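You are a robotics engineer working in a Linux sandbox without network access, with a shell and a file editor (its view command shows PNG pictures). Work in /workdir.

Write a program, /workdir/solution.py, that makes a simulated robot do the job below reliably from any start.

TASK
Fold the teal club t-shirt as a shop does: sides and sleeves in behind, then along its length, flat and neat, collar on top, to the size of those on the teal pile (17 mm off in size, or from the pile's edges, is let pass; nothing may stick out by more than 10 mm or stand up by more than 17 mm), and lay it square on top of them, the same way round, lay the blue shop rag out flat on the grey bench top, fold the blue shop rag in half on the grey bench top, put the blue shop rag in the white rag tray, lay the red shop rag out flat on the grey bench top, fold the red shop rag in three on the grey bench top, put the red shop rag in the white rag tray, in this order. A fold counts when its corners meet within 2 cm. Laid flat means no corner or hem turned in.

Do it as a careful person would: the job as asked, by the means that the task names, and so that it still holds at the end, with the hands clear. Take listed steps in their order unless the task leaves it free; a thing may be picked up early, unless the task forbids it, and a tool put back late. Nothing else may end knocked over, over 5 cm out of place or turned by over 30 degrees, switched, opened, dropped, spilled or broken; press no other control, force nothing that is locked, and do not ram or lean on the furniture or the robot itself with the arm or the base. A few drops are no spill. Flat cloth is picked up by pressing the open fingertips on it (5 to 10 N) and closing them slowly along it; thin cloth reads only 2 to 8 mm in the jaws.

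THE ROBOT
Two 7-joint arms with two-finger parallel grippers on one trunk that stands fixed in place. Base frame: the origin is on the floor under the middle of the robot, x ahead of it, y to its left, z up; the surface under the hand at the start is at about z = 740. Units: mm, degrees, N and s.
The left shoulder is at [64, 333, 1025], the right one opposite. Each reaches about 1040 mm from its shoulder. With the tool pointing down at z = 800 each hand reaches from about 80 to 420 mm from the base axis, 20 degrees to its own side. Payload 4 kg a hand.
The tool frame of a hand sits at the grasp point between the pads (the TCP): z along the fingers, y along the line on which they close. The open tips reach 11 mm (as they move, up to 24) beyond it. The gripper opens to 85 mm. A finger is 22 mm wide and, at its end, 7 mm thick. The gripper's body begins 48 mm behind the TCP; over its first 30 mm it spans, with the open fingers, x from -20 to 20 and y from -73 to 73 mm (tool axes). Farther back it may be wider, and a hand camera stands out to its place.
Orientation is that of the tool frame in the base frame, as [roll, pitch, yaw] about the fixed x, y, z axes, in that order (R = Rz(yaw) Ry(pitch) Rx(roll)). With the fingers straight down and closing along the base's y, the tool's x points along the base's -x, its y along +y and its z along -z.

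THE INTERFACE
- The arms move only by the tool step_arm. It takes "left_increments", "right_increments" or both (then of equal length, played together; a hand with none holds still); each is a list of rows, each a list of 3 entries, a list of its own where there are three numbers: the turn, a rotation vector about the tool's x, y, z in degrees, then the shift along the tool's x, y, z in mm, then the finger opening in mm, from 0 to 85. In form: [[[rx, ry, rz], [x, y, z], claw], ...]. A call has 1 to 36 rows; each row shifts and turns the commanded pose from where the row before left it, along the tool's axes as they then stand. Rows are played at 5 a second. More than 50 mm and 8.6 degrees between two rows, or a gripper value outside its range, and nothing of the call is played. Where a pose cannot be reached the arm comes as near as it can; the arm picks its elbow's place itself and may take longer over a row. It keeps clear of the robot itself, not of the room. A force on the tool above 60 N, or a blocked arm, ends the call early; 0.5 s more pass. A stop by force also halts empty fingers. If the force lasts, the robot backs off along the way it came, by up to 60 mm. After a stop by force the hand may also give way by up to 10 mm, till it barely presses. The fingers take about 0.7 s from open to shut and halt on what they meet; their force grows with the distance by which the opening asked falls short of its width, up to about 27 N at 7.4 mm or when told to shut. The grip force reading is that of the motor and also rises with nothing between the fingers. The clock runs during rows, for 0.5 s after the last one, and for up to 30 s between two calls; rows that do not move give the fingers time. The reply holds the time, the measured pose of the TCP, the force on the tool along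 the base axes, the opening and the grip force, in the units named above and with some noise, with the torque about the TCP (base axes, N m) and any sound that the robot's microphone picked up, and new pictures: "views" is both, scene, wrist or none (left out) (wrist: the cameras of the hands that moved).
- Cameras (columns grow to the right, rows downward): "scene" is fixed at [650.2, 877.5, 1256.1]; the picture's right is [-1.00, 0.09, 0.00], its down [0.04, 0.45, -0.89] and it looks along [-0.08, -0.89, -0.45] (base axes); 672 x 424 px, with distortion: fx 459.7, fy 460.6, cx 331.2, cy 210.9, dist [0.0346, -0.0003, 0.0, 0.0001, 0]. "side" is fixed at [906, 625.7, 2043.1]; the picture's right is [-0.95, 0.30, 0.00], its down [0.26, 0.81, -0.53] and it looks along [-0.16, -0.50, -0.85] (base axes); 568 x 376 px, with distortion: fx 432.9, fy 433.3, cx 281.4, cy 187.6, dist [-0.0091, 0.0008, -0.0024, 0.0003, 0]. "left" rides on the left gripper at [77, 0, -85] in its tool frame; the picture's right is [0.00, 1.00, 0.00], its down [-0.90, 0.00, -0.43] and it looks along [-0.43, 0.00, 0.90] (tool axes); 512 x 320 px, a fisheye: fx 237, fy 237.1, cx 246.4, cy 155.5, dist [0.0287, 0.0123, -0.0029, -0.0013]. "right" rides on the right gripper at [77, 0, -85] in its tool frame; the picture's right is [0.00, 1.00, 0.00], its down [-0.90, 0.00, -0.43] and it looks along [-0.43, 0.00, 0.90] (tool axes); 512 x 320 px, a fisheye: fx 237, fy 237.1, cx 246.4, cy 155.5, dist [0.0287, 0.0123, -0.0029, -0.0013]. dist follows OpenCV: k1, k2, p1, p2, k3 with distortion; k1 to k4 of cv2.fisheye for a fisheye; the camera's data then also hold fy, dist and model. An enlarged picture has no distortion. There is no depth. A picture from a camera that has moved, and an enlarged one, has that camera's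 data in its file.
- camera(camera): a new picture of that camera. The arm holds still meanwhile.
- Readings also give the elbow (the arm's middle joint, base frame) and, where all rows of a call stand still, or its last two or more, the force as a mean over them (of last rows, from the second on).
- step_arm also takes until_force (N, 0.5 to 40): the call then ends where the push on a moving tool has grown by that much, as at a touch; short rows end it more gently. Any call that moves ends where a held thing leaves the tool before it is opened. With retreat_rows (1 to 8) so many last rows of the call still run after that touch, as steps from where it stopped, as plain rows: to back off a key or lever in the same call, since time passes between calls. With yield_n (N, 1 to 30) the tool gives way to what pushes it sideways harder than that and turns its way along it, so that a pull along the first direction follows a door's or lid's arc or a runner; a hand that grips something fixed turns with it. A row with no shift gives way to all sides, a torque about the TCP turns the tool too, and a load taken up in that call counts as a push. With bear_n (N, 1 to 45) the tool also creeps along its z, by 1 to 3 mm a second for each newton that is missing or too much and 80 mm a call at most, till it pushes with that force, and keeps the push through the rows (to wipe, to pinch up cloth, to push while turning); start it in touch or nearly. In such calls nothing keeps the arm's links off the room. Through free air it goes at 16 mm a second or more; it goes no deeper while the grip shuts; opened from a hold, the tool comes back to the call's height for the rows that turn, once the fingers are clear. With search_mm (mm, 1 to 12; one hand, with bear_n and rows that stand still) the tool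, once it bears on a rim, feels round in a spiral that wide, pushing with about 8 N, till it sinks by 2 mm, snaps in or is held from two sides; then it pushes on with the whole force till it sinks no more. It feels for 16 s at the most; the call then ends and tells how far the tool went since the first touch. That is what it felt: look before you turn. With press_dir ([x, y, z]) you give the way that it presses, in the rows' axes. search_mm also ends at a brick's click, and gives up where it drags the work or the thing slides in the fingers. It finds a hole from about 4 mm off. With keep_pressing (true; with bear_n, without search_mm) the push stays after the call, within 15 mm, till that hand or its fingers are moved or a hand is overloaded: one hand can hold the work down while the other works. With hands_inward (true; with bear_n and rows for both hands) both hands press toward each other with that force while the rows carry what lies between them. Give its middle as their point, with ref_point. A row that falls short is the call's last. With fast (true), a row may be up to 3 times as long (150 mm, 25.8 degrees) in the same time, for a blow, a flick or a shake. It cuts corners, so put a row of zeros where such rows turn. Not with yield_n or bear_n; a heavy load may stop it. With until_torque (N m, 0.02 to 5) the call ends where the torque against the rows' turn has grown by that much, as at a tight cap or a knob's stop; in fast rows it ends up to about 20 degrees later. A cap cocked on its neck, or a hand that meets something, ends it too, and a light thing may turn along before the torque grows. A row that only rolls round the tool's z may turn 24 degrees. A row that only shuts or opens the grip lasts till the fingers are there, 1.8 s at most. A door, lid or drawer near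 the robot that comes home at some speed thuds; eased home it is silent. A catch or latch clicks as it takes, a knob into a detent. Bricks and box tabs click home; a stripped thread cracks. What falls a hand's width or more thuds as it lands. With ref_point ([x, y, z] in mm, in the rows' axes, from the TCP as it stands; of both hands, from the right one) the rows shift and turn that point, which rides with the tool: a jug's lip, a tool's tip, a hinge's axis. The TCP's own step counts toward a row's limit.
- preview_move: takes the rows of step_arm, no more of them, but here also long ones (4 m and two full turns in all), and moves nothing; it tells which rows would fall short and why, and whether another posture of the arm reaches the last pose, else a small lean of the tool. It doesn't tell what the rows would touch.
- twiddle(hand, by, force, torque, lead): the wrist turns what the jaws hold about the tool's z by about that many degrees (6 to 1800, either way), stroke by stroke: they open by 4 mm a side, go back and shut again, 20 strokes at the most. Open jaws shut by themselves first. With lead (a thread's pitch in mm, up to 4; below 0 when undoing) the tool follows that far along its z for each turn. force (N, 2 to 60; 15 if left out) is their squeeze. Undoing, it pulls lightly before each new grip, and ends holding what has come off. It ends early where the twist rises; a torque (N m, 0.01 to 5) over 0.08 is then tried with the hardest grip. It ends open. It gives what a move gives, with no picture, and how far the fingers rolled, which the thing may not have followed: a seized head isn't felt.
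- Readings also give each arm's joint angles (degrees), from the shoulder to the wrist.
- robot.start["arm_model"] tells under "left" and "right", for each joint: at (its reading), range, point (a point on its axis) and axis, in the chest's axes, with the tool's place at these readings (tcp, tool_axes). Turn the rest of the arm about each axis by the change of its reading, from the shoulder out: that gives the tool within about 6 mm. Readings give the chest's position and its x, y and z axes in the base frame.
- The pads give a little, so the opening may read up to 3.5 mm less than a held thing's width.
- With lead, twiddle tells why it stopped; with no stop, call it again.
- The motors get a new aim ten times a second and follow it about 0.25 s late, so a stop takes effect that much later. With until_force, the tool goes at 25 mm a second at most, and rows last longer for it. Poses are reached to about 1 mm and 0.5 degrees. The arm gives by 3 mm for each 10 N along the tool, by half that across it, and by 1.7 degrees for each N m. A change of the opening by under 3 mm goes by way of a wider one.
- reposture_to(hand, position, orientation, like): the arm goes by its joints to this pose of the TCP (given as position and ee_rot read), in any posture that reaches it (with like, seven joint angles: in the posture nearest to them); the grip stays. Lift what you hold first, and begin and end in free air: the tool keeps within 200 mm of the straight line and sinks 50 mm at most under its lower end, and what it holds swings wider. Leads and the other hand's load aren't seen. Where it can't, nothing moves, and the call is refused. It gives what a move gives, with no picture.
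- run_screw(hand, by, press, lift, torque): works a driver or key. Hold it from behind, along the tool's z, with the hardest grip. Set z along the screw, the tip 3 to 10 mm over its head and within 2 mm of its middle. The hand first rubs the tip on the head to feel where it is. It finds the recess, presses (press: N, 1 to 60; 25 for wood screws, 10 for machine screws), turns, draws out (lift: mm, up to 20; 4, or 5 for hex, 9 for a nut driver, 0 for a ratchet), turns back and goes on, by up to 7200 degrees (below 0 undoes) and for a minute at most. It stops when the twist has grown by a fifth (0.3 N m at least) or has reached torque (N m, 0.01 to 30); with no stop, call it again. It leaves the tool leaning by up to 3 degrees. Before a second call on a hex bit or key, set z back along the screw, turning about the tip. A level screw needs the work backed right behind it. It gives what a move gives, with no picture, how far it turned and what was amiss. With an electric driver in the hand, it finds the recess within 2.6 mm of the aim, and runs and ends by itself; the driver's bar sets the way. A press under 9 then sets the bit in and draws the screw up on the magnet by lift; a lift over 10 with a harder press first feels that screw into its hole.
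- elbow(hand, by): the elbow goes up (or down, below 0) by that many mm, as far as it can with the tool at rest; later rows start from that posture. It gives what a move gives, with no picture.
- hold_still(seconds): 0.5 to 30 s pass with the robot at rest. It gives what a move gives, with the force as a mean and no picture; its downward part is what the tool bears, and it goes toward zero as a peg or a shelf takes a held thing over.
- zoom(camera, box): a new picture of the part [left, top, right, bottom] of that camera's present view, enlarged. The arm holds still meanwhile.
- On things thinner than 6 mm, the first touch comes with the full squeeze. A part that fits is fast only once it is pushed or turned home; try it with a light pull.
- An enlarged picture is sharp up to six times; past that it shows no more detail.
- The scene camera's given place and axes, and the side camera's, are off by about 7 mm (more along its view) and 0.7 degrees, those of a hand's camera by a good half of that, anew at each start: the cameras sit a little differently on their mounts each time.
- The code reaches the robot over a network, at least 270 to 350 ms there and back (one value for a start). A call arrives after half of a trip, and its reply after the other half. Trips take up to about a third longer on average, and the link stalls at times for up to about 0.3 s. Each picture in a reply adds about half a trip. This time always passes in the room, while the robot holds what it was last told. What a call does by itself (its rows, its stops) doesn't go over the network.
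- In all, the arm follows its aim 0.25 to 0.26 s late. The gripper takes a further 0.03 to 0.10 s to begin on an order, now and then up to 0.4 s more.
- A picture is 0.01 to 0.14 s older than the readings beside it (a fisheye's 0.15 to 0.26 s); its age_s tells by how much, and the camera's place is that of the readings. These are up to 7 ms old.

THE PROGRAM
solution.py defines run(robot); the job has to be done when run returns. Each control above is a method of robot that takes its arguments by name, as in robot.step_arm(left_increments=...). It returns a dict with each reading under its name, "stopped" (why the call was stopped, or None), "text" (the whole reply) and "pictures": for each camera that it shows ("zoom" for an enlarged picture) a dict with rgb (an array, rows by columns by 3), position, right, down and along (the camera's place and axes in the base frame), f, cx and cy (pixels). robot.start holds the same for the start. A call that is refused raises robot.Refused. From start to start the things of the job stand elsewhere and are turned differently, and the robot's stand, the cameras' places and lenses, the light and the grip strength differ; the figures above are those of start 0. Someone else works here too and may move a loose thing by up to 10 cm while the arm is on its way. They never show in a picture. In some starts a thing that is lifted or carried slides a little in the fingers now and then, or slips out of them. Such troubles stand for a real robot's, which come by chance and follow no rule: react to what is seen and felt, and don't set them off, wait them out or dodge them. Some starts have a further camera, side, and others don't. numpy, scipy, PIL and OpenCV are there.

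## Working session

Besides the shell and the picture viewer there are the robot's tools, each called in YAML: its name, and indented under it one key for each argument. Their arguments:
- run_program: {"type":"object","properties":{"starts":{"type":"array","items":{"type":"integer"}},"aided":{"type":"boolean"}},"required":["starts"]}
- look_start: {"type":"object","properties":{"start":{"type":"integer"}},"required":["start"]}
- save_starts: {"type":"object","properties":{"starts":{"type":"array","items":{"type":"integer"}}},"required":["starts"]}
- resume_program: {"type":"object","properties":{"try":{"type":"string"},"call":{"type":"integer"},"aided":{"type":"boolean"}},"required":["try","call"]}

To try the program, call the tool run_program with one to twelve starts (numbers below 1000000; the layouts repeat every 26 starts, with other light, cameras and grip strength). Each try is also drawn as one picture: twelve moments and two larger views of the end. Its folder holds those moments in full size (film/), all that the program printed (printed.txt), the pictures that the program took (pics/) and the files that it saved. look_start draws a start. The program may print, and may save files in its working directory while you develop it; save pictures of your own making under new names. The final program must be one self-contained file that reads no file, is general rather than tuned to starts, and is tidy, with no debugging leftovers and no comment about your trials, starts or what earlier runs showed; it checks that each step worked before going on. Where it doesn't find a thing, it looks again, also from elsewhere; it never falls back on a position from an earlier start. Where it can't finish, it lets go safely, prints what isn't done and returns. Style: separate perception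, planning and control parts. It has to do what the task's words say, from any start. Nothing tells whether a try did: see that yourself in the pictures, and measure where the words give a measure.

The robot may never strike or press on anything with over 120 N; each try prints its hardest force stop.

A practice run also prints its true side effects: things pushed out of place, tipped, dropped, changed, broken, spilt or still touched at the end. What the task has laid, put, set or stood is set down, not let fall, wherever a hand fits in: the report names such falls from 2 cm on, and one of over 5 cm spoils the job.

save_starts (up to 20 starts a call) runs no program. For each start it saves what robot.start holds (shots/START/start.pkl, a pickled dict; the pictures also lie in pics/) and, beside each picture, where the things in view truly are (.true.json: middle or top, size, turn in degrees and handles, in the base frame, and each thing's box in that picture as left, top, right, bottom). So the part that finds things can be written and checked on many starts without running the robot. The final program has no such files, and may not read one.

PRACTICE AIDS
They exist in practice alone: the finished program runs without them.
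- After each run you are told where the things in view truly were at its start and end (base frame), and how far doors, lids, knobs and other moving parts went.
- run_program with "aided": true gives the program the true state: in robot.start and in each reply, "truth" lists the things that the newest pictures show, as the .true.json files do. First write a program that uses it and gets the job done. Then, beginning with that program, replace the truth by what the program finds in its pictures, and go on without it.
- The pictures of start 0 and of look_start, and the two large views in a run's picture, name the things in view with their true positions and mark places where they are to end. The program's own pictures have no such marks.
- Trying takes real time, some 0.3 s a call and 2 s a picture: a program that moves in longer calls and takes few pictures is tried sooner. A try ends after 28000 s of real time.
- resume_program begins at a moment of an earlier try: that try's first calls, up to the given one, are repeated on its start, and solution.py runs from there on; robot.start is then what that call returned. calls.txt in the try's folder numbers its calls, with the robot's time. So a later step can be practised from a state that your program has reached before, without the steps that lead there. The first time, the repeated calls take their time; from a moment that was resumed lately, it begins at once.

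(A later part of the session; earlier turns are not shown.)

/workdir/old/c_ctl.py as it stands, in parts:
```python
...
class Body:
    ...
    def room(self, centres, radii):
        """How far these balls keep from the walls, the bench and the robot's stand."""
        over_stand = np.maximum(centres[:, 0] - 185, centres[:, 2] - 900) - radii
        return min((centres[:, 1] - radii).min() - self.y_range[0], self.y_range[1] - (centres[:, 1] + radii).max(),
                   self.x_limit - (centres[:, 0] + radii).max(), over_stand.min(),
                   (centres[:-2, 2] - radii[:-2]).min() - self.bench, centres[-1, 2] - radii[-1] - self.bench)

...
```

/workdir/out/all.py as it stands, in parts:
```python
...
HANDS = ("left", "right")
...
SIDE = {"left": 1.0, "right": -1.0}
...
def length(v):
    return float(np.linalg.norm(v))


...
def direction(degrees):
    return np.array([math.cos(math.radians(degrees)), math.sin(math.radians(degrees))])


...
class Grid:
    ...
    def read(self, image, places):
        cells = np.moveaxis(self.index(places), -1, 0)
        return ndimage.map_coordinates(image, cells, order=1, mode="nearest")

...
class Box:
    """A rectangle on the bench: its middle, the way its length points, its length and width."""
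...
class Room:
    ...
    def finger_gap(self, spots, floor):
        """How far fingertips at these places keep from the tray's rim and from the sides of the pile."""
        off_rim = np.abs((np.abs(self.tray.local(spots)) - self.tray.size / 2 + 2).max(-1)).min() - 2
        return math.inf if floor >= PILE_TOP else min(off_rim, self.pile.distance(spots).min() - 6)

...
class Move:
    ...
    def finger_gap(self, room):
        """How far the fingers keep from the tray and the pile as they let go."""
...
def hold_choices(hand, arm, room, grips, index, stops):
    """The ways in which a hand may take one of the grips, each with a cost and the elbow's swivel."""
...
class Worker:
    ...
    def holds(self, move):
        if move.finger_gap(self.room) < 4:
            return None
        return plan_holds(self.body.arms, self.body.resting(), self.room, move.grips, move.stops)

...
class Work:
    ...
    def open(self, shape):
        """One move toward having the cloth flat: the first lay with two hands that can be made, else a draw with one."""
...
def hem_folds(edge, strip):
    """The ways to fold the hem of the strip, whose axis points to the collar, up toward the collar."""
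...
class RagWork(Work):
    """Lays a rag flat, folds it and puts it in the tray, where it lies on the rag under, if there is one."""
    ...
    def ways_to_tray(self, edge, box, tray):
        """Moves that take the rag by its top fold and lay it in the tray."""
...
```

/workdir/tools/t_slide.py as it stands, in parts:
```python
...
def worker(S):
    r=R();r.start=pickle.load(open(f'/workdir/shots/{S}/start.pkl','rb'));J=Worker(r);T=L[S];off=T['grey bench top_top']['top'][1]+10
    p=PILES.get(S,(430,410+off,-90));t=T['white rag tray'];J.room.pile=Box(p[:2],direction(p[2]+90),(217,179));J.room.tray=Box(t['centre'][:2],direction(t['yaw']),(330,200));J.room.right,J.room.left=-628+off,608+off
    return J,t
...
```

```bash
cd /workdir; cat > tools/t_x.py <<'E'
exec(open('/workdir/tools/t_slide.py').read().split("if __name__")[0])
J,t=worker(13);J.room.pile=Box((400,486),direction(18),(217,179));print(t);arms=J.body.arms
def why(m):
    grips,stops=m.grips,m.stops
    tips=[np.array([(*g.edge,g.floor) for g in grips])]*2+[np.column_stack([s.places,s.heights]) for s in stops];o=['gap %.0f'%m.finger_gap(J.room)]
    for hands in itertools.permutations(HANDS,2):
        o.append((hands[0],round(sum(max(max(length(t[i]-arms[h].shoulder) for t in tips)-650,0) for i,h in enumerate(hands))),round(max(max(SIDE[hands[0]]*(t[-1,1]-t[0,1]) for t in tips),0)),[len(hold_choices(h,arms[h],J.room,grips,i,stops)) for i,h in enumerate(hands)]))
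    return o,bool(J.holds(m))
for m in hem_folds(as_planned,Box((513.7,31.8),direction(88.7),(428,180))): print(why(m))
W=RagWork(J,'blue',2,1e9)
for m in W.ways_to_tray(as_planned,Box((687,50),direction(168.9),(137,277)),J.room.tray): print(why(m))
E
python3 tools/t_x.py; grep -n -B22 "cannot put the blue" runs/069_start13/log.txt | grep -E "PLAN|BOX|LOOK" | cut -c1-220
```

```text
{'name': 'white rag tray', 'centre': [335.0, -355.0, 754.0], 'size': [330.0, 200.0, 28.0], 'yaw': 86.0, 'tilt': 0, 'foot_top_z': [740.0, 768.0], 'box': [-18, 3, 161, 154]}
(['gap 164', ('left', 183, 0, [0, 250]), ('right', 186, 3, [0, 240])], False)
(['gap 164', ('left', 183, 0, [0, 250]), ('right', 186, 3, [0, 240])], False)
(['gap 161', ('left', 184, 0, [0, 250]), ('right', 188, 3, [0, 180])], False)
(['gap 161', ('left', 184, 0, [0, 250]), ('right', 188, 3, [0, 180])], False)
(['gap 13', ('left', 524, 243, [24, 24]), ('right', 261, 0, [216, 0])], False)
(['gap 13', ('left', 450, 239, [12, 12]), ('right', 379, 243, [108, 0])], False)
(['gap 13', ('left', 512, 227, [24, 24]), ('right', 265, 0, [216, 0])], False)
(['gap 13', ('left', 442, 224, [12, 12]), ('right', 376, 227, [108, 0])], False)
(['gap 13', ('left', 502, 227, [24, 24]), ('right', 265, 0, [216, 0])], False)
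(['gap 13', ('left', 442, 224, [12, 12]), ('right', 366, 227, [108, 0])], False)
428-LOOK 27 blue t 871.7 area 74638 views 3 [[495.0, 226.0, 741.0], [761.0, 176.0, 741.0], [710.0, -90.0, 741.0], [452.0, -42.0, 741.0]] None open 0.99 top 750.0
432-PLAN fold the blue rag #260 r [561. -53.] [260.   0.  -0.] -> [720. -82.] [260.  -4.  15.] l [605. 190.] [80.  0.  0.] -> [763. 162.] [80.  3. -2.]
442-LOOK 28 blue t 899.8 area 38224 views 2 [[650.0, 200.0, 743.0], [649.0, 196.0, 741.0], [604.0, -74.0, 743.0], [598.0, -68.0, 742.0]] None open 0.51 top 756.0
443-BOX [687.   49.9] 168.9 [136.8 276.7] [3.9 1.8] [-7.6 -3.3  0.8  1.6]
```

```bash
cd /workdir; for s in 4 10 13 17 22; do grep -A14 -E "PLAN fold the (red|blue)" runs/069_start$s/log.txt | grep -E "^PLAN fold|^BOX" | cut -c1-170; done; cat tools/mock.py | head -150
```

```text
PLAN fold the blue rag #215 r [545. -63.] [270.   0.   0.] -> [706. -63.] [270.  -5.  10.] l [545. 185.] [90.  0.  0.] -> [706. 185.] [90. -7. -5.]
BOX [650.3  57. ] -179.6 [136.2 275.4] [1.3 1.1] [-6.7 -4.4 -0.7 -0.8]
PLAN fold the red rag #270 r [434. -84.] [272.   0.   0.] -> [614. -77.] [272. -19.   4.] l [425. 164.] [92.  0.  0.] -> [604. 171.] [ 92. -24.  -3.]
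BOX [579.4  46.8] -178.0 [ 97.8 275.5] [5.  4.7] [-4.2 -0.4 -3.  -1.6]
PLAN fold the blue rag #305 r [560. -72.] [273.   0.   0.] -> [721. -65.] [273.  -2.  10.] l [548. 176.] [93.  0.  0.] -> [709. 184.] [93. -7. -7.]
BOX [660.   59.2] -178.0 [137.3 273.3] [1.1 5. ] [-1.4 -3.6 -1.7  0. ]
PLAN fold the red rag #394 r [ 485. -112.] [275.   0.   0.] -> [663. -97.] [275. -10.   5.] l [464. 134.] [95.  0.  0.] -> [642. 149.] [ 95. -18.  -6.]
BOX [625.3  25.5] -176.1 [ 97.5 275.8] [2.6 3.8] [-2.1 -0.7 -6.5 -2.8]
PLAN fold the blue rag #260 r [561. -53.] [260.   0.  -0.] -> [720. -82.] [260.  -4.  15.] l [605. 190.] [80.  0.  0.] -> [763. 162.] [80.  3. -2.]
BOX [687.   49.9] 168.9 [136.8 276.7] [3.9 1.8] [-7.6 -3.3  0.8  1.6]
PLAN fold the blue rag #332 r [464. -75.] [271.   0.   0.] -> [625. -71.] [271. -16.   6.] l [458. 172.] [91.  0.  0.] -> [619. 176.] [ 91. -21.  -3.]
PLAN fold the blue rag #356 r [ 522. -160.] [270.   0.  -0.] -> [ 683. -160.] [270. -10.   6.] l [523.  91.] [90.  0.  0.] -> [684.  91.] [90. -8. -9.]
BOX [627.9 -32.2] 179.1 [138.4 277.2] [1.4 2.7] [-3.  -5.6  0.3  0.5]
PLAN fold the red rag #440 r [ 481. -104.] [272.   0.   0.] -> [660. -99.] [272. -13.   6.] l [474. 144.] [92.  0.  0.] -> [653. 149.] [ 92. -16.  -5.]
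BOX [627.7  26.1] -177.8 [ 96.9 275.5] [2.6 1.8] [-0.3 -0.8 -2.  -3.8]
PLAN fold the red rag #509 r [400. -60.] [267.   0.  -0.] -> [579. -70.] [267. -25.   4.] l [414. 187.] [87.  0.  0.] -> [593. 177.] [ 87. -27.   1.]
BOX [557.3  56.1] 176.9 [ 96.2 274.7] [4.4 3.1] [-0.  -1.3 -0.3 -5.7]
PLAN fold the blue rag #183 r [ 491. -107.] [269.   0.  -0.] -> [ 652. -109.] [269. -13.   7.] l [495. 138.] [89.  0.  0.] -> [656. 136.] [ 89. -16.  -4.]
BOX [598.7  12.4] 179.3 [137.8 277.1] [2.2 2.1] [-4.7 -2.6  1.3  0.9]
PLAN fold the red rag #257 r [470. -81.] [270.   0.  -0.] -> [648. -81.] [270. -13.   7.] l [470. 167.] [90.  0.  0.] -> [649. 166.] [ 90. -16.  -4.]
BOX [624.8  45.8] 176.0 [ 88.8 279.7] [4.7 1.8] [-2.5 -1.8 -4.4 -0.3]
PLAN fold the blue rag #232 r [ 530. -110.] [271.   0.   0.] -> [ 691. -107.] [271.  -7.   7.] l [525. 133.] [91.  0.  0.] -> [686. 136.] [ 91. -10.  -7.]
BOX [632.5  13.3] -179.2 [135.6 275.9] [1.4 1.2] [-4.5 -2.6  0.7 -2.2]
PLAN fold the red rag #303 r [ 436. -107.] [272.   0.   0.] -> [ 616. -100.] [272. -19.   4.] l [427. 144.] [92.  0.  0.] -> [607. 150.] [ 92. -24.  -3.]
BOX [581.1  27.3] -178.4 [ 95.3 278.4] [3.3 4.7] [-0.7 -2.1 -8.3  1.5]
"""Kinematic mock with origami cloth: python3 tools/mock.py start (runs solution.py in out/mock_START)"""
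import sys,os,pickle,inspect,time,numpy as np,cv2
from scipy.spatial.transform import Rotation as Ro
S=int(sys.argv[1]);src=open(os.environ.get('SOL','/workdir/solution.py')).read()
os.makedirs(f'/workdir/out/mock_{S}',exist_ok=True);os.chdir(f'/workdir/out/mock_{S}');os.system('rm -f *')
G={};exec(compile(src,'/workdir/solution.py','exec'),G);globals().update({k:v for k,v in G.items() if k not in('S','src','run','os','D')})
T=pickle.load(open('/workdir/out/layouts.pkl','rb'))[S];off=T['grey bench top_top']['top'][1]+10
PILES={0:(369,433,-77),1:(505,532,-82),3:(452,399,-98),5:(407,396,-95),7:(379,468,-62),8:(465,477,-90),9:(390,484,-85),11:(406,486,-119),14:(421,488,-90),15:(498,536,-94),16:(464,480,-77),19:(406,483,-107)}
rng=np.random.default_rng(S);p=PILES.get(S,(rng.uniform(370,500),390+off+rng.uniform(0,45),rng.uniform(-119,-62)))
pile=Box(p[:2],direction(p[2]+90),(217,179));t=T['white rag tray'];tray=Box(t['centre'][:2],direction(t['yaw']),(330,200))
COL=dict(teal=(70,110,113),blue=(72,90,135),red=(180,78,75))
class Cloth:
    def __init__(s,c):
        P=SHIRT if c=='teal' else RAG;g=Grid.around(P,3,1.5);s.m=g.points(g.fill(P));s.c=c;s.z=742
        s.p=np.array(T[NAMES[c]]['centre'][:2])+rotated(s.m-s.m.mean(0),40+S*0)*0.42;s.up=np.ones(len(s.m),bool);s.lay=np.zeros(len(s.m))
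        s.pink=(np.linalg.norm(s.m-(150,0),axis=1)<36)&(c=='teal')
C={c:Cloth(c) for c in COL};TG=Grid((0,-900),(1200,1000),2.)
noise=cv2.GaussianBlur(rng.normal(0,1,TG.shape).astype(np.float32),(0,0),2.5)*25
def layers():
    P=TG.places();im=np.dstack([120+noise]*3);im[(P[...,1]<-630+off)|(P[...,1]>610+off)|(P[...,0]>1020)]=(170,150,140);im[P[...,0]<200]=40
    out=[(740,im,None)];im2=np.zeros_like(im);m2=TG.fill(tray.outline());im2[m2]=(180,168,163);out.append((768,im2,m2))
    im3=np.zeros_like(im);m3=TG.fill(pile.outline());im3[m3]=COL['teal'];im3[np.linalg.norm(P-pile.at(-43,0),axis=-1)<33]=(220,150,168);out.append((780,im3,m3))
    for c in C.values():
        im=np.zeros(TG.shape+(3,),np.float32);m=np.zeros(TG.shape,bool);o=np.argsort(c.lay,kind='stable');i=np.clip(np.round(TG.index(c.p[o])).astype(int),0,np.array(TG.shape)-1)
        im[i[:,0],i[:,1]]=np.where((c.pink&c.up)[o,None],(220,150,168),COL[c.c]);m[i[:,0],i[:,1]]=1
        h=ndimage.binary_closing(m,iterations=2)&~m;im[h]=COL[c.c];out.append((c.z,im,m|h))
    return out
class Robot:
    class Refused(Exception): pass
    def __init__(s):
        s.start=pickle.load(open(f'/workdir/shots/{S}/start.pkl','rb'));s.arm={h:Arm(s.start['arm_model'][h],np.array(s.start['chest position'])) for h in HANDS}
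        s.q={h:np.array(s.start[h+'_joint angles'],float) for h in HANDS};s.w=dict.fromkeys(HANDS,85.);s.t=0;s.held={};s.tex=None
        s.pic=s.start['pictures']['left']
    def fk(s,h): return s.arm[h].forward(s.q[h])[:2]
    def tip(s,h): p,A=s.fk(h);return p+A[:,2]*24
    def reply(s,**k):
        r=dict(t=round(s.t,1),stopped=None,text='',pictures={})
        for h in HANDS:
            p,A=s.fk(h);r.update({h+'_position':p.round(1).tolist(),h+'_ee_rot':Ro.from_matrix(A).as_euler('xyz',True).tolist(),h+'_joint angles':s.q[h].tolist(),h+'_force':[0,0,0],h+'_width':3. if h in s.held else s.w[h],h+'_gripper_force':0})
        r.update(k);return r
    def step_arm(s,left_increments=None,right_increments=None,bear_n=None,until_force=None,**k):
        R={h:r for h,r in zip(HANDS,(left_increments,right_increments)) if r};n=len(next(iter(R.values())));assert n<=36
        cmd={h:list(s.fk(h)) for h in R};s.t+=1.0+(2 if bear_n else 0)
        for i in range(n):
            s.t+=0.2
            for h in R:
                rv,sh,w=R[h][i];assert length(rv)<=8.6*(3 if k.get('fast') else 1) and length(sh)<=50*(3 if k.get('fast') else 1) and 0<=w<=85,(rv,sh,w)
                cmd[h][0]=cmd[h][0]+cmd[h][1]@sh;cmd[h][1]=cmd[h][1]@Ro.from_rotvec(rv,degrees=True).as_matrix()
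                pose=s.arm[h].pose_of(cmd[h][0],Ro.from_matrix(cmd[h][1]).as_euler('xyz',True),s.q[h]);q=s.arm[h].solve(s.q[h],pose,20)
                if q is None: print('SHORT',h,pose);return s.reply()
                s.q[h]=q
                if w<1 and s.w[h]>=1 and bear_n:
                    tp=s.tip(h)[:2];c=min(C.values(),key=lambda c:np.linalg.norm(c.p-tp,axis=1).min());d=np.linalg.norm(c.p-tp,axis=1)
                    if d.min()<12: j=(d-0.01*c.lay).argmin();s.held[h]=dict(c=c,j=j,p0=tp,path=[])
                if h in s.held: s.held[h]['path'].append(s.tip(h))
                s.w[h]=w
            if s.held and all(s.w[h]>5 for h in s.held): s.drop()
            if until_force and len(s.held)==2:
                a,b=s.held.values()
                if length(s.tip('left')-s.tip('right'))>length(a['c'].m[a['j']]-b['c'].m[b['j']])+8: return s.reply(stopped='force')
        return s.reply()
    def drop(s):
        F={f.function:f.frame.f_locals for f in inspect.stack()};H=list(s.held.values());c=H[0]['c'];q=np.array([h['path'][-1][:2] for h in H]);s.held={};s.tex=None
        name=F['move']['name'] if 'move' in F else '';M=F['let_go']['move'] if 'let_go' in F else None;L=M and dict(outward=M.ways[0],grips=M.grips,result=M.result)
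        if M is None: F={}
        def over(pt,n):
            d=(c.p-pt)@n;k=d<0;c.p[k]-=2*d[k,None]*n;c.up[k]^=True;c.lay[k]=2*c.lay.max()+1-c.lay[k]
        if name.startswith('fold') and c.c!='teal':
            o=L['outward'];r=np.mean([g.spot for g in L['grips']],0)
            if F['do']['self'].layers==2: over(r,-o);c.p+=q.mean(0)-10*o-r
            else: over(r,o);over(r+91*o,o)
        elif name.startswith('fold'):
            e=np.mean([g.edge for g in L['grips']],0);g=q.mean(0)+L['outward']*L['grips'][0].spare;over((e+g)/2,unit(g-e))
        elif name.startswith(('put','turn')):
            pk=F['put_away'].get('packet') or F['put_away']['box'];fl=c.c=='teal' and name[0]=='p';l=pk.local(c.p)*(1,-1 if fl else 1);c.p=L['result'].centre+rotated(l,heading(L['result'].axis));c.z=750 if name[0]=='t' else 790 if c.c=='teal' else 749+5*(c.c=='red')
            if fl: c.up^=True;c.lay=c.lay.max()-c.lay
        elif 'draw_out' in F:
            c.z=742;a=heading(L['outward']);v=c.m-c.m[H[0]['j']];r=np.linalg.norm(v,axis=1);ph=np.radians(wrap(np.degrees(np.arctan2(v[:,1],v[:,0]))-heading(v.mean(0))));ph=ph*0.4 if c.c=='teal' else np.arcsin(np.sin(ph/0.33*np.pi/2))*0.33/(np.pi/2)
            c.p=q[0]+rotated(np.c_[-r*np.cos(ph),-r*np.sin(ph)],a)
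        elif 'lay_out' in F and len(H)==2:
            a=direction(F['lay_out']['bearing']);m0,m1=c.m[H[0]['j']],c.m[H[1]['j']];e=unit(m1-m0);E=unit(q[1]-q[0]);u=(c.m-(m0+m1)/2)@e;v=(c.m-m0)@left_of(e)
            small=min((v>0).mean(),(v<0).mean())<0.16;sg=np.sign(v.mean())*np.ones(len(v)) if small else np.where(v>0,1,-1)
            c.p=q.mean(0)+u[:,None]*E-(v*sg)[:,None]*a;c.up=(left_of(E)@(-a)*sg>0)^(len(sys.argv)>2);c.lay=(sg>0)*1.
        else: c.p=c.p+(q-np.array([h['p0'] for h in H])).mean(0)*0.3
    def reposture_to(s,hand,position,orientation,like): s.q[hand]=np.array(like);s.t+=3;return s.reply()
    def elbow(s,hand,by): print('ELBOW');return s.reply()
    def shoot(s,h,pic):
        p,A=s.fk(h);ax=CAMERA_AXES@A.T;pic=dict(pic,position=p+A@CAMERA_ON_TOOL,right=ax[0],down=ax[1],along=ax[2]);H,W=pic['rgb'].shape[:2]
        x,y=np.meshgrid((np.arange(W)-pic['cx'])/pic['f'],(np.arange(H)-pic['cy'])/pic['f']);r=np.hypot(x,y)+1e-9
        if pic.get('model')=='fisheye': th=np.linspace(0,1.4,200);th=np.interp(r,th*np.polyval([*pic['dist'][::-1],1],th**2),th)
        else: th=np.arctan(r)
        ray=np.dstack([x/r*np.sin(th),y/r*np.sin(th),np.cos(th)])@ax;s.tex=s.tex or layers()
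        for z,im,m in s.tex:
            i=TG.index(pic['position'][:2]+ray[...,:2]*((z-pic['position'][2])/np.minimum(ray[...,2:],-1e-3)))[...,::-1].astype(np.float32)
            if m is None: out=cv2.remap(im,i,None,1,borderMode=1)
            else: a=cv2.remap(m.astype(np.float32),i,None,1)[...,None];out=out*(1-a)+cv2.remap(im,i,None,1)
        pic['rgb']=out.clip(0,255).astype(np.uint8);return pic
    def camera(s,camera): s.t+=.5;return dict(text='',stopped=None,pictures={camera:s.shoot(camera,s.pic)})
    def zoom(s,camera,box):
        k=512/max(box[2]-box[0],box[3]-box[1])*0.8;s.t+=.5
        return dict(text='',stopped=None,pictures={'zoom':s.shoot(camera,dict(rgb=np.zeros((512,512,3)),f=237*k,cx=256-k*((box[0]+box[2])/2-246),cy=256-k*((box[1]+box[3])/2-155)))})
h0=G['hook']
def h1(k,*a):
    if k=='trouble' and os.environ.get('DUMP'): pickle.dump((r.q,pile.centre,pile.axis),open('../stuck.pkl','wb'));print(a);sys.exit()
    h0(k,*a)
G['hook']=h1
t0=time.time();r=Robot();G['run'](r);print('start',S,'sim %.0f s, real %.0f s'%(r.t,time.time()-t0))
```

```bash
cd /workdir; grep -h "^LIES" runs/069_start*/log.txt; grep -h -E "^(MOVED|CREASE)" runs/069_start*/log.txt; cat tools/t_piles.py tools/t_lies.py; head -12 runs/069_start22/calls.txt | cut -c1-200; ls runs/069_start22/pics | head -8; cat runs/069_start22/printed.txt | head
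```

```text
LIES 269:340,40,15 258:300,180,-15 373:340,120,0 272:360,200,-45 257:300,180,-30 362:420,180,-45 inf:340,-20,30 inf:400,-80,45 inf:440,-120,45 238:420,240,-60 244:500,280,-75 320:460,200,-60 310:420,-120,60 183:500,-120,90 252:560,-140,90
LIES 258:320,120,-15 231:320,20,15 227:260,140,-15 195:320,140,-30 192:360,180,-45 210:280,180,-30 261:340,-100,45 196:320,-40,30 259:400,-120,45 162:520,260,-90 237:420,220,-60 173:460,300,-75 177:520,-180,90 192:460,-160,75 282:400,-120,60
LIES 253:340,20,15 238:300,60,15 287:340,160,-15 241:360,180,-45 211:300,160,-30 224:340,240,-45 260:360,-80,45 199:320,-20,30 inf:420,-120,45 238:420,220,-60 242:500,260,-75 211:400,280,-60 289:400,-120,60 170:500,-140,90 240:560,-160,90
LIES 156:300,80,-15 186:300,-20,15 225:260,40,0 194:320,140,-30 191:360,180,-45 180:280,100,-30 212:320,-80,30 308:360,-120,45 223:280,-40,30 149:500,240,-90 147:400,220,-60 162:460,280,-75 151:500,-180,90 300:400,-160,60 196:460,-140,75
LIES 173:300,100,-15 184:300,0,15 233:340,-40,15 191:320,140,-30 188:360,180,-45 177:280,100,-30 231:320,-80,30 274:360,-120,45 232:280,-40,30 144:400,220,-60 147:500,260,-90 300:440,180,-60 156:500,-180,90 305:400,-160,60 201:460,-140,75
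LIES 266:340,40,15 293:340,180,-15 259:300,80,15 273:360,200,-45 258:300,180,-30 362:420,180,-45 inf:360,-60,45 inf:420,-100,45 214:320,0,30 250:440,220,-60 210:400,280,-60 245:500,280,-75 inf:400,-100,60 176:500,-120,90 245:560,-140,90
CREASE [92. 90. 89. 89. 89. 89. 88. 87. 86. 84. 82. 80.]
MOVED 1.0942785034291147 0.8664226810141855
CREASE [81. 81. 80. 80. 80. 81. 82. 83. 84. 84. 85. 86.]
MOVED -3.3403119169021167 2.5759782406440763
CREASE [82. 84. 83. 83. 83. 83. 83. 84. 83. 82. 81. 80.]
MOVED 1.1024415357741484 0.8748469930338842
CREASE [89. 86. 88. 89. 90. 90. 90. 89. 88. 87. 88. 87.]
MOVED 4.841566911328189 0.6112762500696363
CREASE [87. 89. 87. 89. 89. 89. 92. 91. 88. 85. 83. 83.]
MOVED 2.9752982936405394 0.9527680212057206
CREASE [88. 87. 88. 88. 89. 90. 90. 89. 88. 86. 84. 81.]
MOVED 0.6893273567182463 0.8310497658744112
CREASE [90. 89. 88. 86. 88. 89. 88. 86. 82. 76. 73. 67.]
MOVED 6.066364066655128 0.3726523153072776
CREASE [79. 82. 82. 82. 84. 85. 84. 83. 81. 79. 76. 66.]
MOVED 6.139707540900913 -0.38987066042227525
CREASE [92. 90. 88. 89. 89. 89. 89. 87. 86. 84. 79. 74.]
MOVED 7.195033012319023 -0.5249191975522649
CREASE [89. 89. 88. 87. 89. 89. 89. 86. 81. 77. 71. 61.]
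MOVED 8.696925807767112 -0.5906308389332935
exec(open('/workdir/tools/t_slide.py').read().split("if __name__")[0])
V.update(eval(sys.argv[1]))
for S,p in eval(sys.argv[2]):
    J,t=worker(S);J.room.pile=Box(p[:2],direction(p[2]),(217,179));o=[];t0=time.time()
    for c,a in(((450,60),15),((450,130),-45),((500,40),180),((500,40),180+p[2])):
        pk=Box(c,direction(a),(223,183));r='-'
        for k,m in enumerate(pile_transfers(as_planned,pk,J.room.pile)):
            h=J.holds(m)
            if h: r='%d: %.0f %s'%(k,h[0].cost,[x.pose(m.stops[-1])[4:].round().tolist() for x in h]);break
        o.append(r)
    print(S,p,*o,'%.0fs'%(time.time()-t0),sep=' | ',flush=True)
import sys,pickle;sys.path.insert(0,'tools');from load import load;load(globals(),'y')
exec(open('src/z_dev.py').read().split('NAMES=')[0]);hook=lambda *a:None
S=int(sys.argv[1]);T=pickle.load(open('out/layouts.pkl','rb'))[S];off=T['grey bench top_top']['top'][1]+10
PILES={0:(369,433,-77),1:(505,532,-82),2:(370,485,-102),3:(452,399,-98),5:(407,396,-95),7:(379,468,-62),8:(465,477,-90),9:(390,484,-85),11:(406,486,-119),14:(421,488,-90),15:(498,536,-94),16:(464,480,-77),19:(406,483,-107)}
class R: start=pickle.load(open(f'shots/{S}/start.pkl','rb'))
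W=Worker(R());p=PILES[S];t=T['white rag tray'];room=W.room;room.pile=Box(p[:2],direction(p[2]+90),(217,179));room.tray=Box(t['centre'][:2],direction(t['yaw']),(330,200));room.left,room.right=600+off,-600+off
class Blob:
    def __init__(s,c,r): s.c,s.r=np.array(c),r
    def inside(s,p): return s.r-np.linalg.norm(p-s.c,axis=-1)
room.cloths=dict(red=Blob((600,-440+off),110),blue=Blob((800,520+off),100));J=ShirtWork(W)
def desc(moves,play=0):
    for k,m in enumerate(moves):
        for g in m.grips: g.play=play
        h=W.holds(m)
        if h: return '%3.0f/%d '%(h[0].cost,k)+' '.join('%s t%2.0f l%2.0f'%(x.hand[0],length(x.pinch[4:]),length(x.lean)) for x in h)
    return '-'*25
foot=cover_points((SHIRT-(5,0))*(1,1.06))
for b in eval(sys.argv[2]):
    def bother(places,bearing): return 0.3*np.linalg.norm(places+direction(bearing)*215-eval(sys.argv[3]),axis=1)
    for o,a,c in itertools.islice(room.placings('teal',foot,[b],bother),2):
        lie=Lie(SHIRT,*o,a);down=direction(a);t0=time.time()
        print(a,o,'crowd %3.0f'%(c-bother(o[None],a)[0]),*[desc(side_folds(as_planned,lie,s,lie.at((0,s*92)),s*left_of(down)))+' |' for s in(1,-1)],desc(hem_folds(as_planned,Box(lie.at((215,0)),-down,(431,185)))),'|',desc(pile_transfers(as_planned,Box(lie.at((112,0)),down,(225,185)),room.pile)),'%.1fs'%(time.time()-t0),flush=True)
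1 5.8 s step_arm
2 6.1 s camera
3 6.6 s camera
4 10.3 s step_arm
5 10.8 s camera
6 11.3 s camera
7 16.2 s step_arm
8 16.6 s camera
9 17.2 s camera
10 22.4 s step_arm
11 22.9 s camera
12 23.5 s zoom
000_left.json
000_left.png
000_right.json
000_right.png
000_scene.json
000_scene.png
000_side.json
000_side.png
```

```bash
cd /workdir; for s in 4 10 13 17 22; do echo == $s; grep -A8 -E "PLAN put the (red|blue)" runs/069_start$s/log.txt | grep -E "^PLAN put|bear_n|^AGAIN|^PINCHED" | sed -e 's/q\[[^]]*\]//g' | cut -c1-190; done; python3 tools/t_rc.py 1.5 069:13:49 069:13:50 069:13:51 069:13:52 069:22:25 069:22:26 069:22:27
```

```text
== 4
PLAN put the blue rag in the tray #224 r [720. -65.] [270.  -2.  15.] -> [ 361. -418.] [268. -24.   1.] l [717. 179.] [90. -1. -0.] -> [ 369. -174.] [ 88. -24.   1.]
  #228 step_arm 11 {'bear_n': 8} t 736.4 l [703 180 766] F[ 1.4 -0.3  7.5] w2.9  r [704 -68 768] F[2.4 0.5 7.5] w3.2 
PINCHED 3.2 2.9
PLAN put the red rag in the tray #279 r [631. -74.] [272.  -3.  -0.] -> [ 337. -417.] [268. -25.   1.] l [621. 170.] [92. -3. -0.] -> [ 345. -173.] [ 88. -25.   1.]
  #283 step_arm 11 {'bear_n': 8} t 901.9 l [605 169 767] F[2.1 0.  6.4] w2.7  r [617 -74 767] F[0.6 0.6 6.1] w2.2 
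PINCHED 2.2 2.7
== 10
PLAN put the blue rag in the tray #314 r [733. -60.] [272.  -2.  15.] -> [ 394. -421.] [276. -24.  -3.] l [724. 184.] [92. -1. -0.] -> [ 367. -178.] [ 96. -24.  -3.]
  #318 step_arm 11 {'bear_n': 8} t 1133.3 l [711 184 768] F[ 2.3 -0.4  7.7] w8.2  r [718 -64 768] F[2.5 0.5 7.6] w2.6 
PINCHED 2.6 8.2
PLAN put the red rag in the tray #403 r [680. -93.] [274.  -3.  -0.] -> [ 372. -423.] [276. -25.  -3.] l [660. 150.] [94. -3. -0.] -> [ 341. -181.] [ 96. -25.  -3.]
  #407 step_arm 11 {'bear_n': 8} t 1408.4 l [644 148 767] F[ 1.6 -1.8  6.1] w2.1  r [665 -93 767] F[2.  1.1 6.2] w2.3 
PINCHED 2.3 2.1
== 13
PLAN put the blue rag in the tray #365 r [ 695. -155.] [269.  -1.   0.] -> [ 376. -480.] [266. -24.   2.] l [700.  89.] [89. -1.  0.] -> [ 394. -237.] [ 86. -19.  -6.]
  #367 step_arm 11 {'bear_n': 8} t 1189.5 l [683  89 766] F[ 1.5 -0.4  7.3] w3.0  r [ 677 -158  766] F[1.2 0.8 6.3] w3.0 
PINCHED 3.0 3.0
PLAN put the red rag in the tray #449 r [678. -94.] [272.  -3.  -0.] -> [ 353. -477.] [266. -25.   2.] l [670. 150.] [92. -3. -0.] -> [ 371. -234.] [ 86. -22.  -4.]
  #453 step_arm 11 {'bear_n': 8} t 1460.9 l [658 150 769] F[ 2.2 -0.2  8.3] w2.8  r [663 -95 767] F[1.8 0.  6.6] w0.0 
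AGAIN [('right', 0.0)]
PLAN put the red rag in the tray #459 r [665. -96.] [268.  -3.   0.] -> [ 353. -477.] [266. -25.   2.] l [675. 148.] [88. -3.  0.] -> [ 371. -234.] [ 86. -22.  -4.]
  #461 step_arm 11 {'bear_n': 8} t 1481.2 l [658 149 773] F[ 0.4  2.5 14. ] w2.5  r [651 -97 767] F[ 2.  -0.8  6.9] w0.0 
AGAIN [('right', 0.0)]
PLAN put the red rag in the tray #467 r [654. -97.] [266.  -3.   0.] -> [ 353. -477.] [266. -25.   2.] l [671. 146.] [86. -3.  0.] -> [ 371. -234.] [ 86. -22.  -4.]
  #471 step_arm 11 {'bear_n': 8} t 1508.3 l [657 147 767] F[1.9 0.2 7.2] w2.3  r [638 -96 767] F[2.5 0.3 7.1] w0.0 
AGAIN [('right', 0.0)]
PLAN put the red rag in the tray #518 r [595. -68.] [267.  -3.   0.] -> [ 352. -477.] [266. -25.   2.] l [612. 175.] [87. -3.  0.] -> [ 372. -234.] [ 86. -22.  -4.]
  #522 step_arm 11 {'bear_n': 8} t 1662.1 l [596 176 767] F[1.6 0.2 5.9] w2.0  r [577 -65 767] F[-0.6  1.6  6. ] w3.4 
PINCHED 3.4 2.0
== 17
PLAN put the blue rag in the tray #192 r [ 668. -110.] [269.  -1.   0.] -> [ 357. -436.] [268. -24.   1.] l [671. 134.] [89. -1.  0.] -> [ 367. -192.] [ 88. -24.   1.]
  #196 step_arm 11 {'bear_n': 8} t 656.6 l [655 133 766] F[ 2.1 -0.4  8.3] w3.1  r [ 651 -109  766] F[ 2.7 -0.9  7.9] w3.2 
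PINCHED 3.2 3.1
PLAN put the red rag in the tray #266 r [665. -79.] [266.  -3.   0.] -> [ 336. -435.] [267. -25.   1.] l [674. 165.] [86. -3.  0.] -> [ 340. -191.] [ 87. -25.   1.]
  #270 step_arm 11 {'bear_n': 8} t 877.0 l [657 167 767] F[1.3 0.1 7.8] w2.6  r [649 -76 767] F[2.  0.2 6.8] w2.4 
PINCHED 2.4 2.6
== 22
PLAN put the blue rag in the tray #241 r [ 703. -108.] [271.  -1.  -0.] -> [ 361. -497.] [268. -24.   1.] l [699. 136.] [91. -1. -0.] -> [ 367. -253.] [ 88. -21.  -5.]
  #243 step_arm 11 {'bear_n': 8} t 812.2 l [684 135 766] F[ 1.8 -0.1  6.2] w0.5  r [ 687 -106  766] F[1.9 0.4 6.8] w6.7 
AGAIN [('left', 0.5)]
PLAN put the blue rag in the tray #249 r [ 690. -108.] [269.  -1.   0.] -> [ 361. -497.] [268. -24.   1.] l [692. 136.] [89. -1.  0.] -> [ 365. -253.] [ 88. -21.  -5.]
  #253 step_arm 11 {'bear_n': 8} t 838.3 l [678 135 766] F[ 2.4 -1.   7.8] w0.0  r [ 676 -107  767] F[2.5 0.9 5.9] w2.3 
AGAIN [('left', 0.0)]
PLAN put the blue rag in the tray #259 r [ 677. -109.] [267.  -1.   0.] -> [ 361. -497.] [268. -24.   1.] l [689. 134.] [87. -1.  0.] -> [ 367. -253.] [ 88. -21.  -5.]
  #261 step_arm 11 {'bear_n': 8} t 859.4 l [672 135 766] F[ 2.2 -0.5  6.8] w2.5  r [ 658 -111  766] F[ 2.8 -0.7  7.3] w2.9 
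PINCHED 2.9 2.5
PLAN put the red rag in the tray #312 r [635. -93.] [272.  -3.  -0.] -> [ 338. -497.] [268. -25.   1.] l [623. 150.] [92. -3. -0.] -> [ 340. -253.] [ 88. -24.  -2.]
  #316 step_arm 11 {'bear_n': 8} t 1031.9 l [609 150 768] F[ 1.  -0.8  7.2] w2.1  r [622 -92 767] F[2.2 1.8 6.2] w7.6 
PINCHED 7.6 2.1
```

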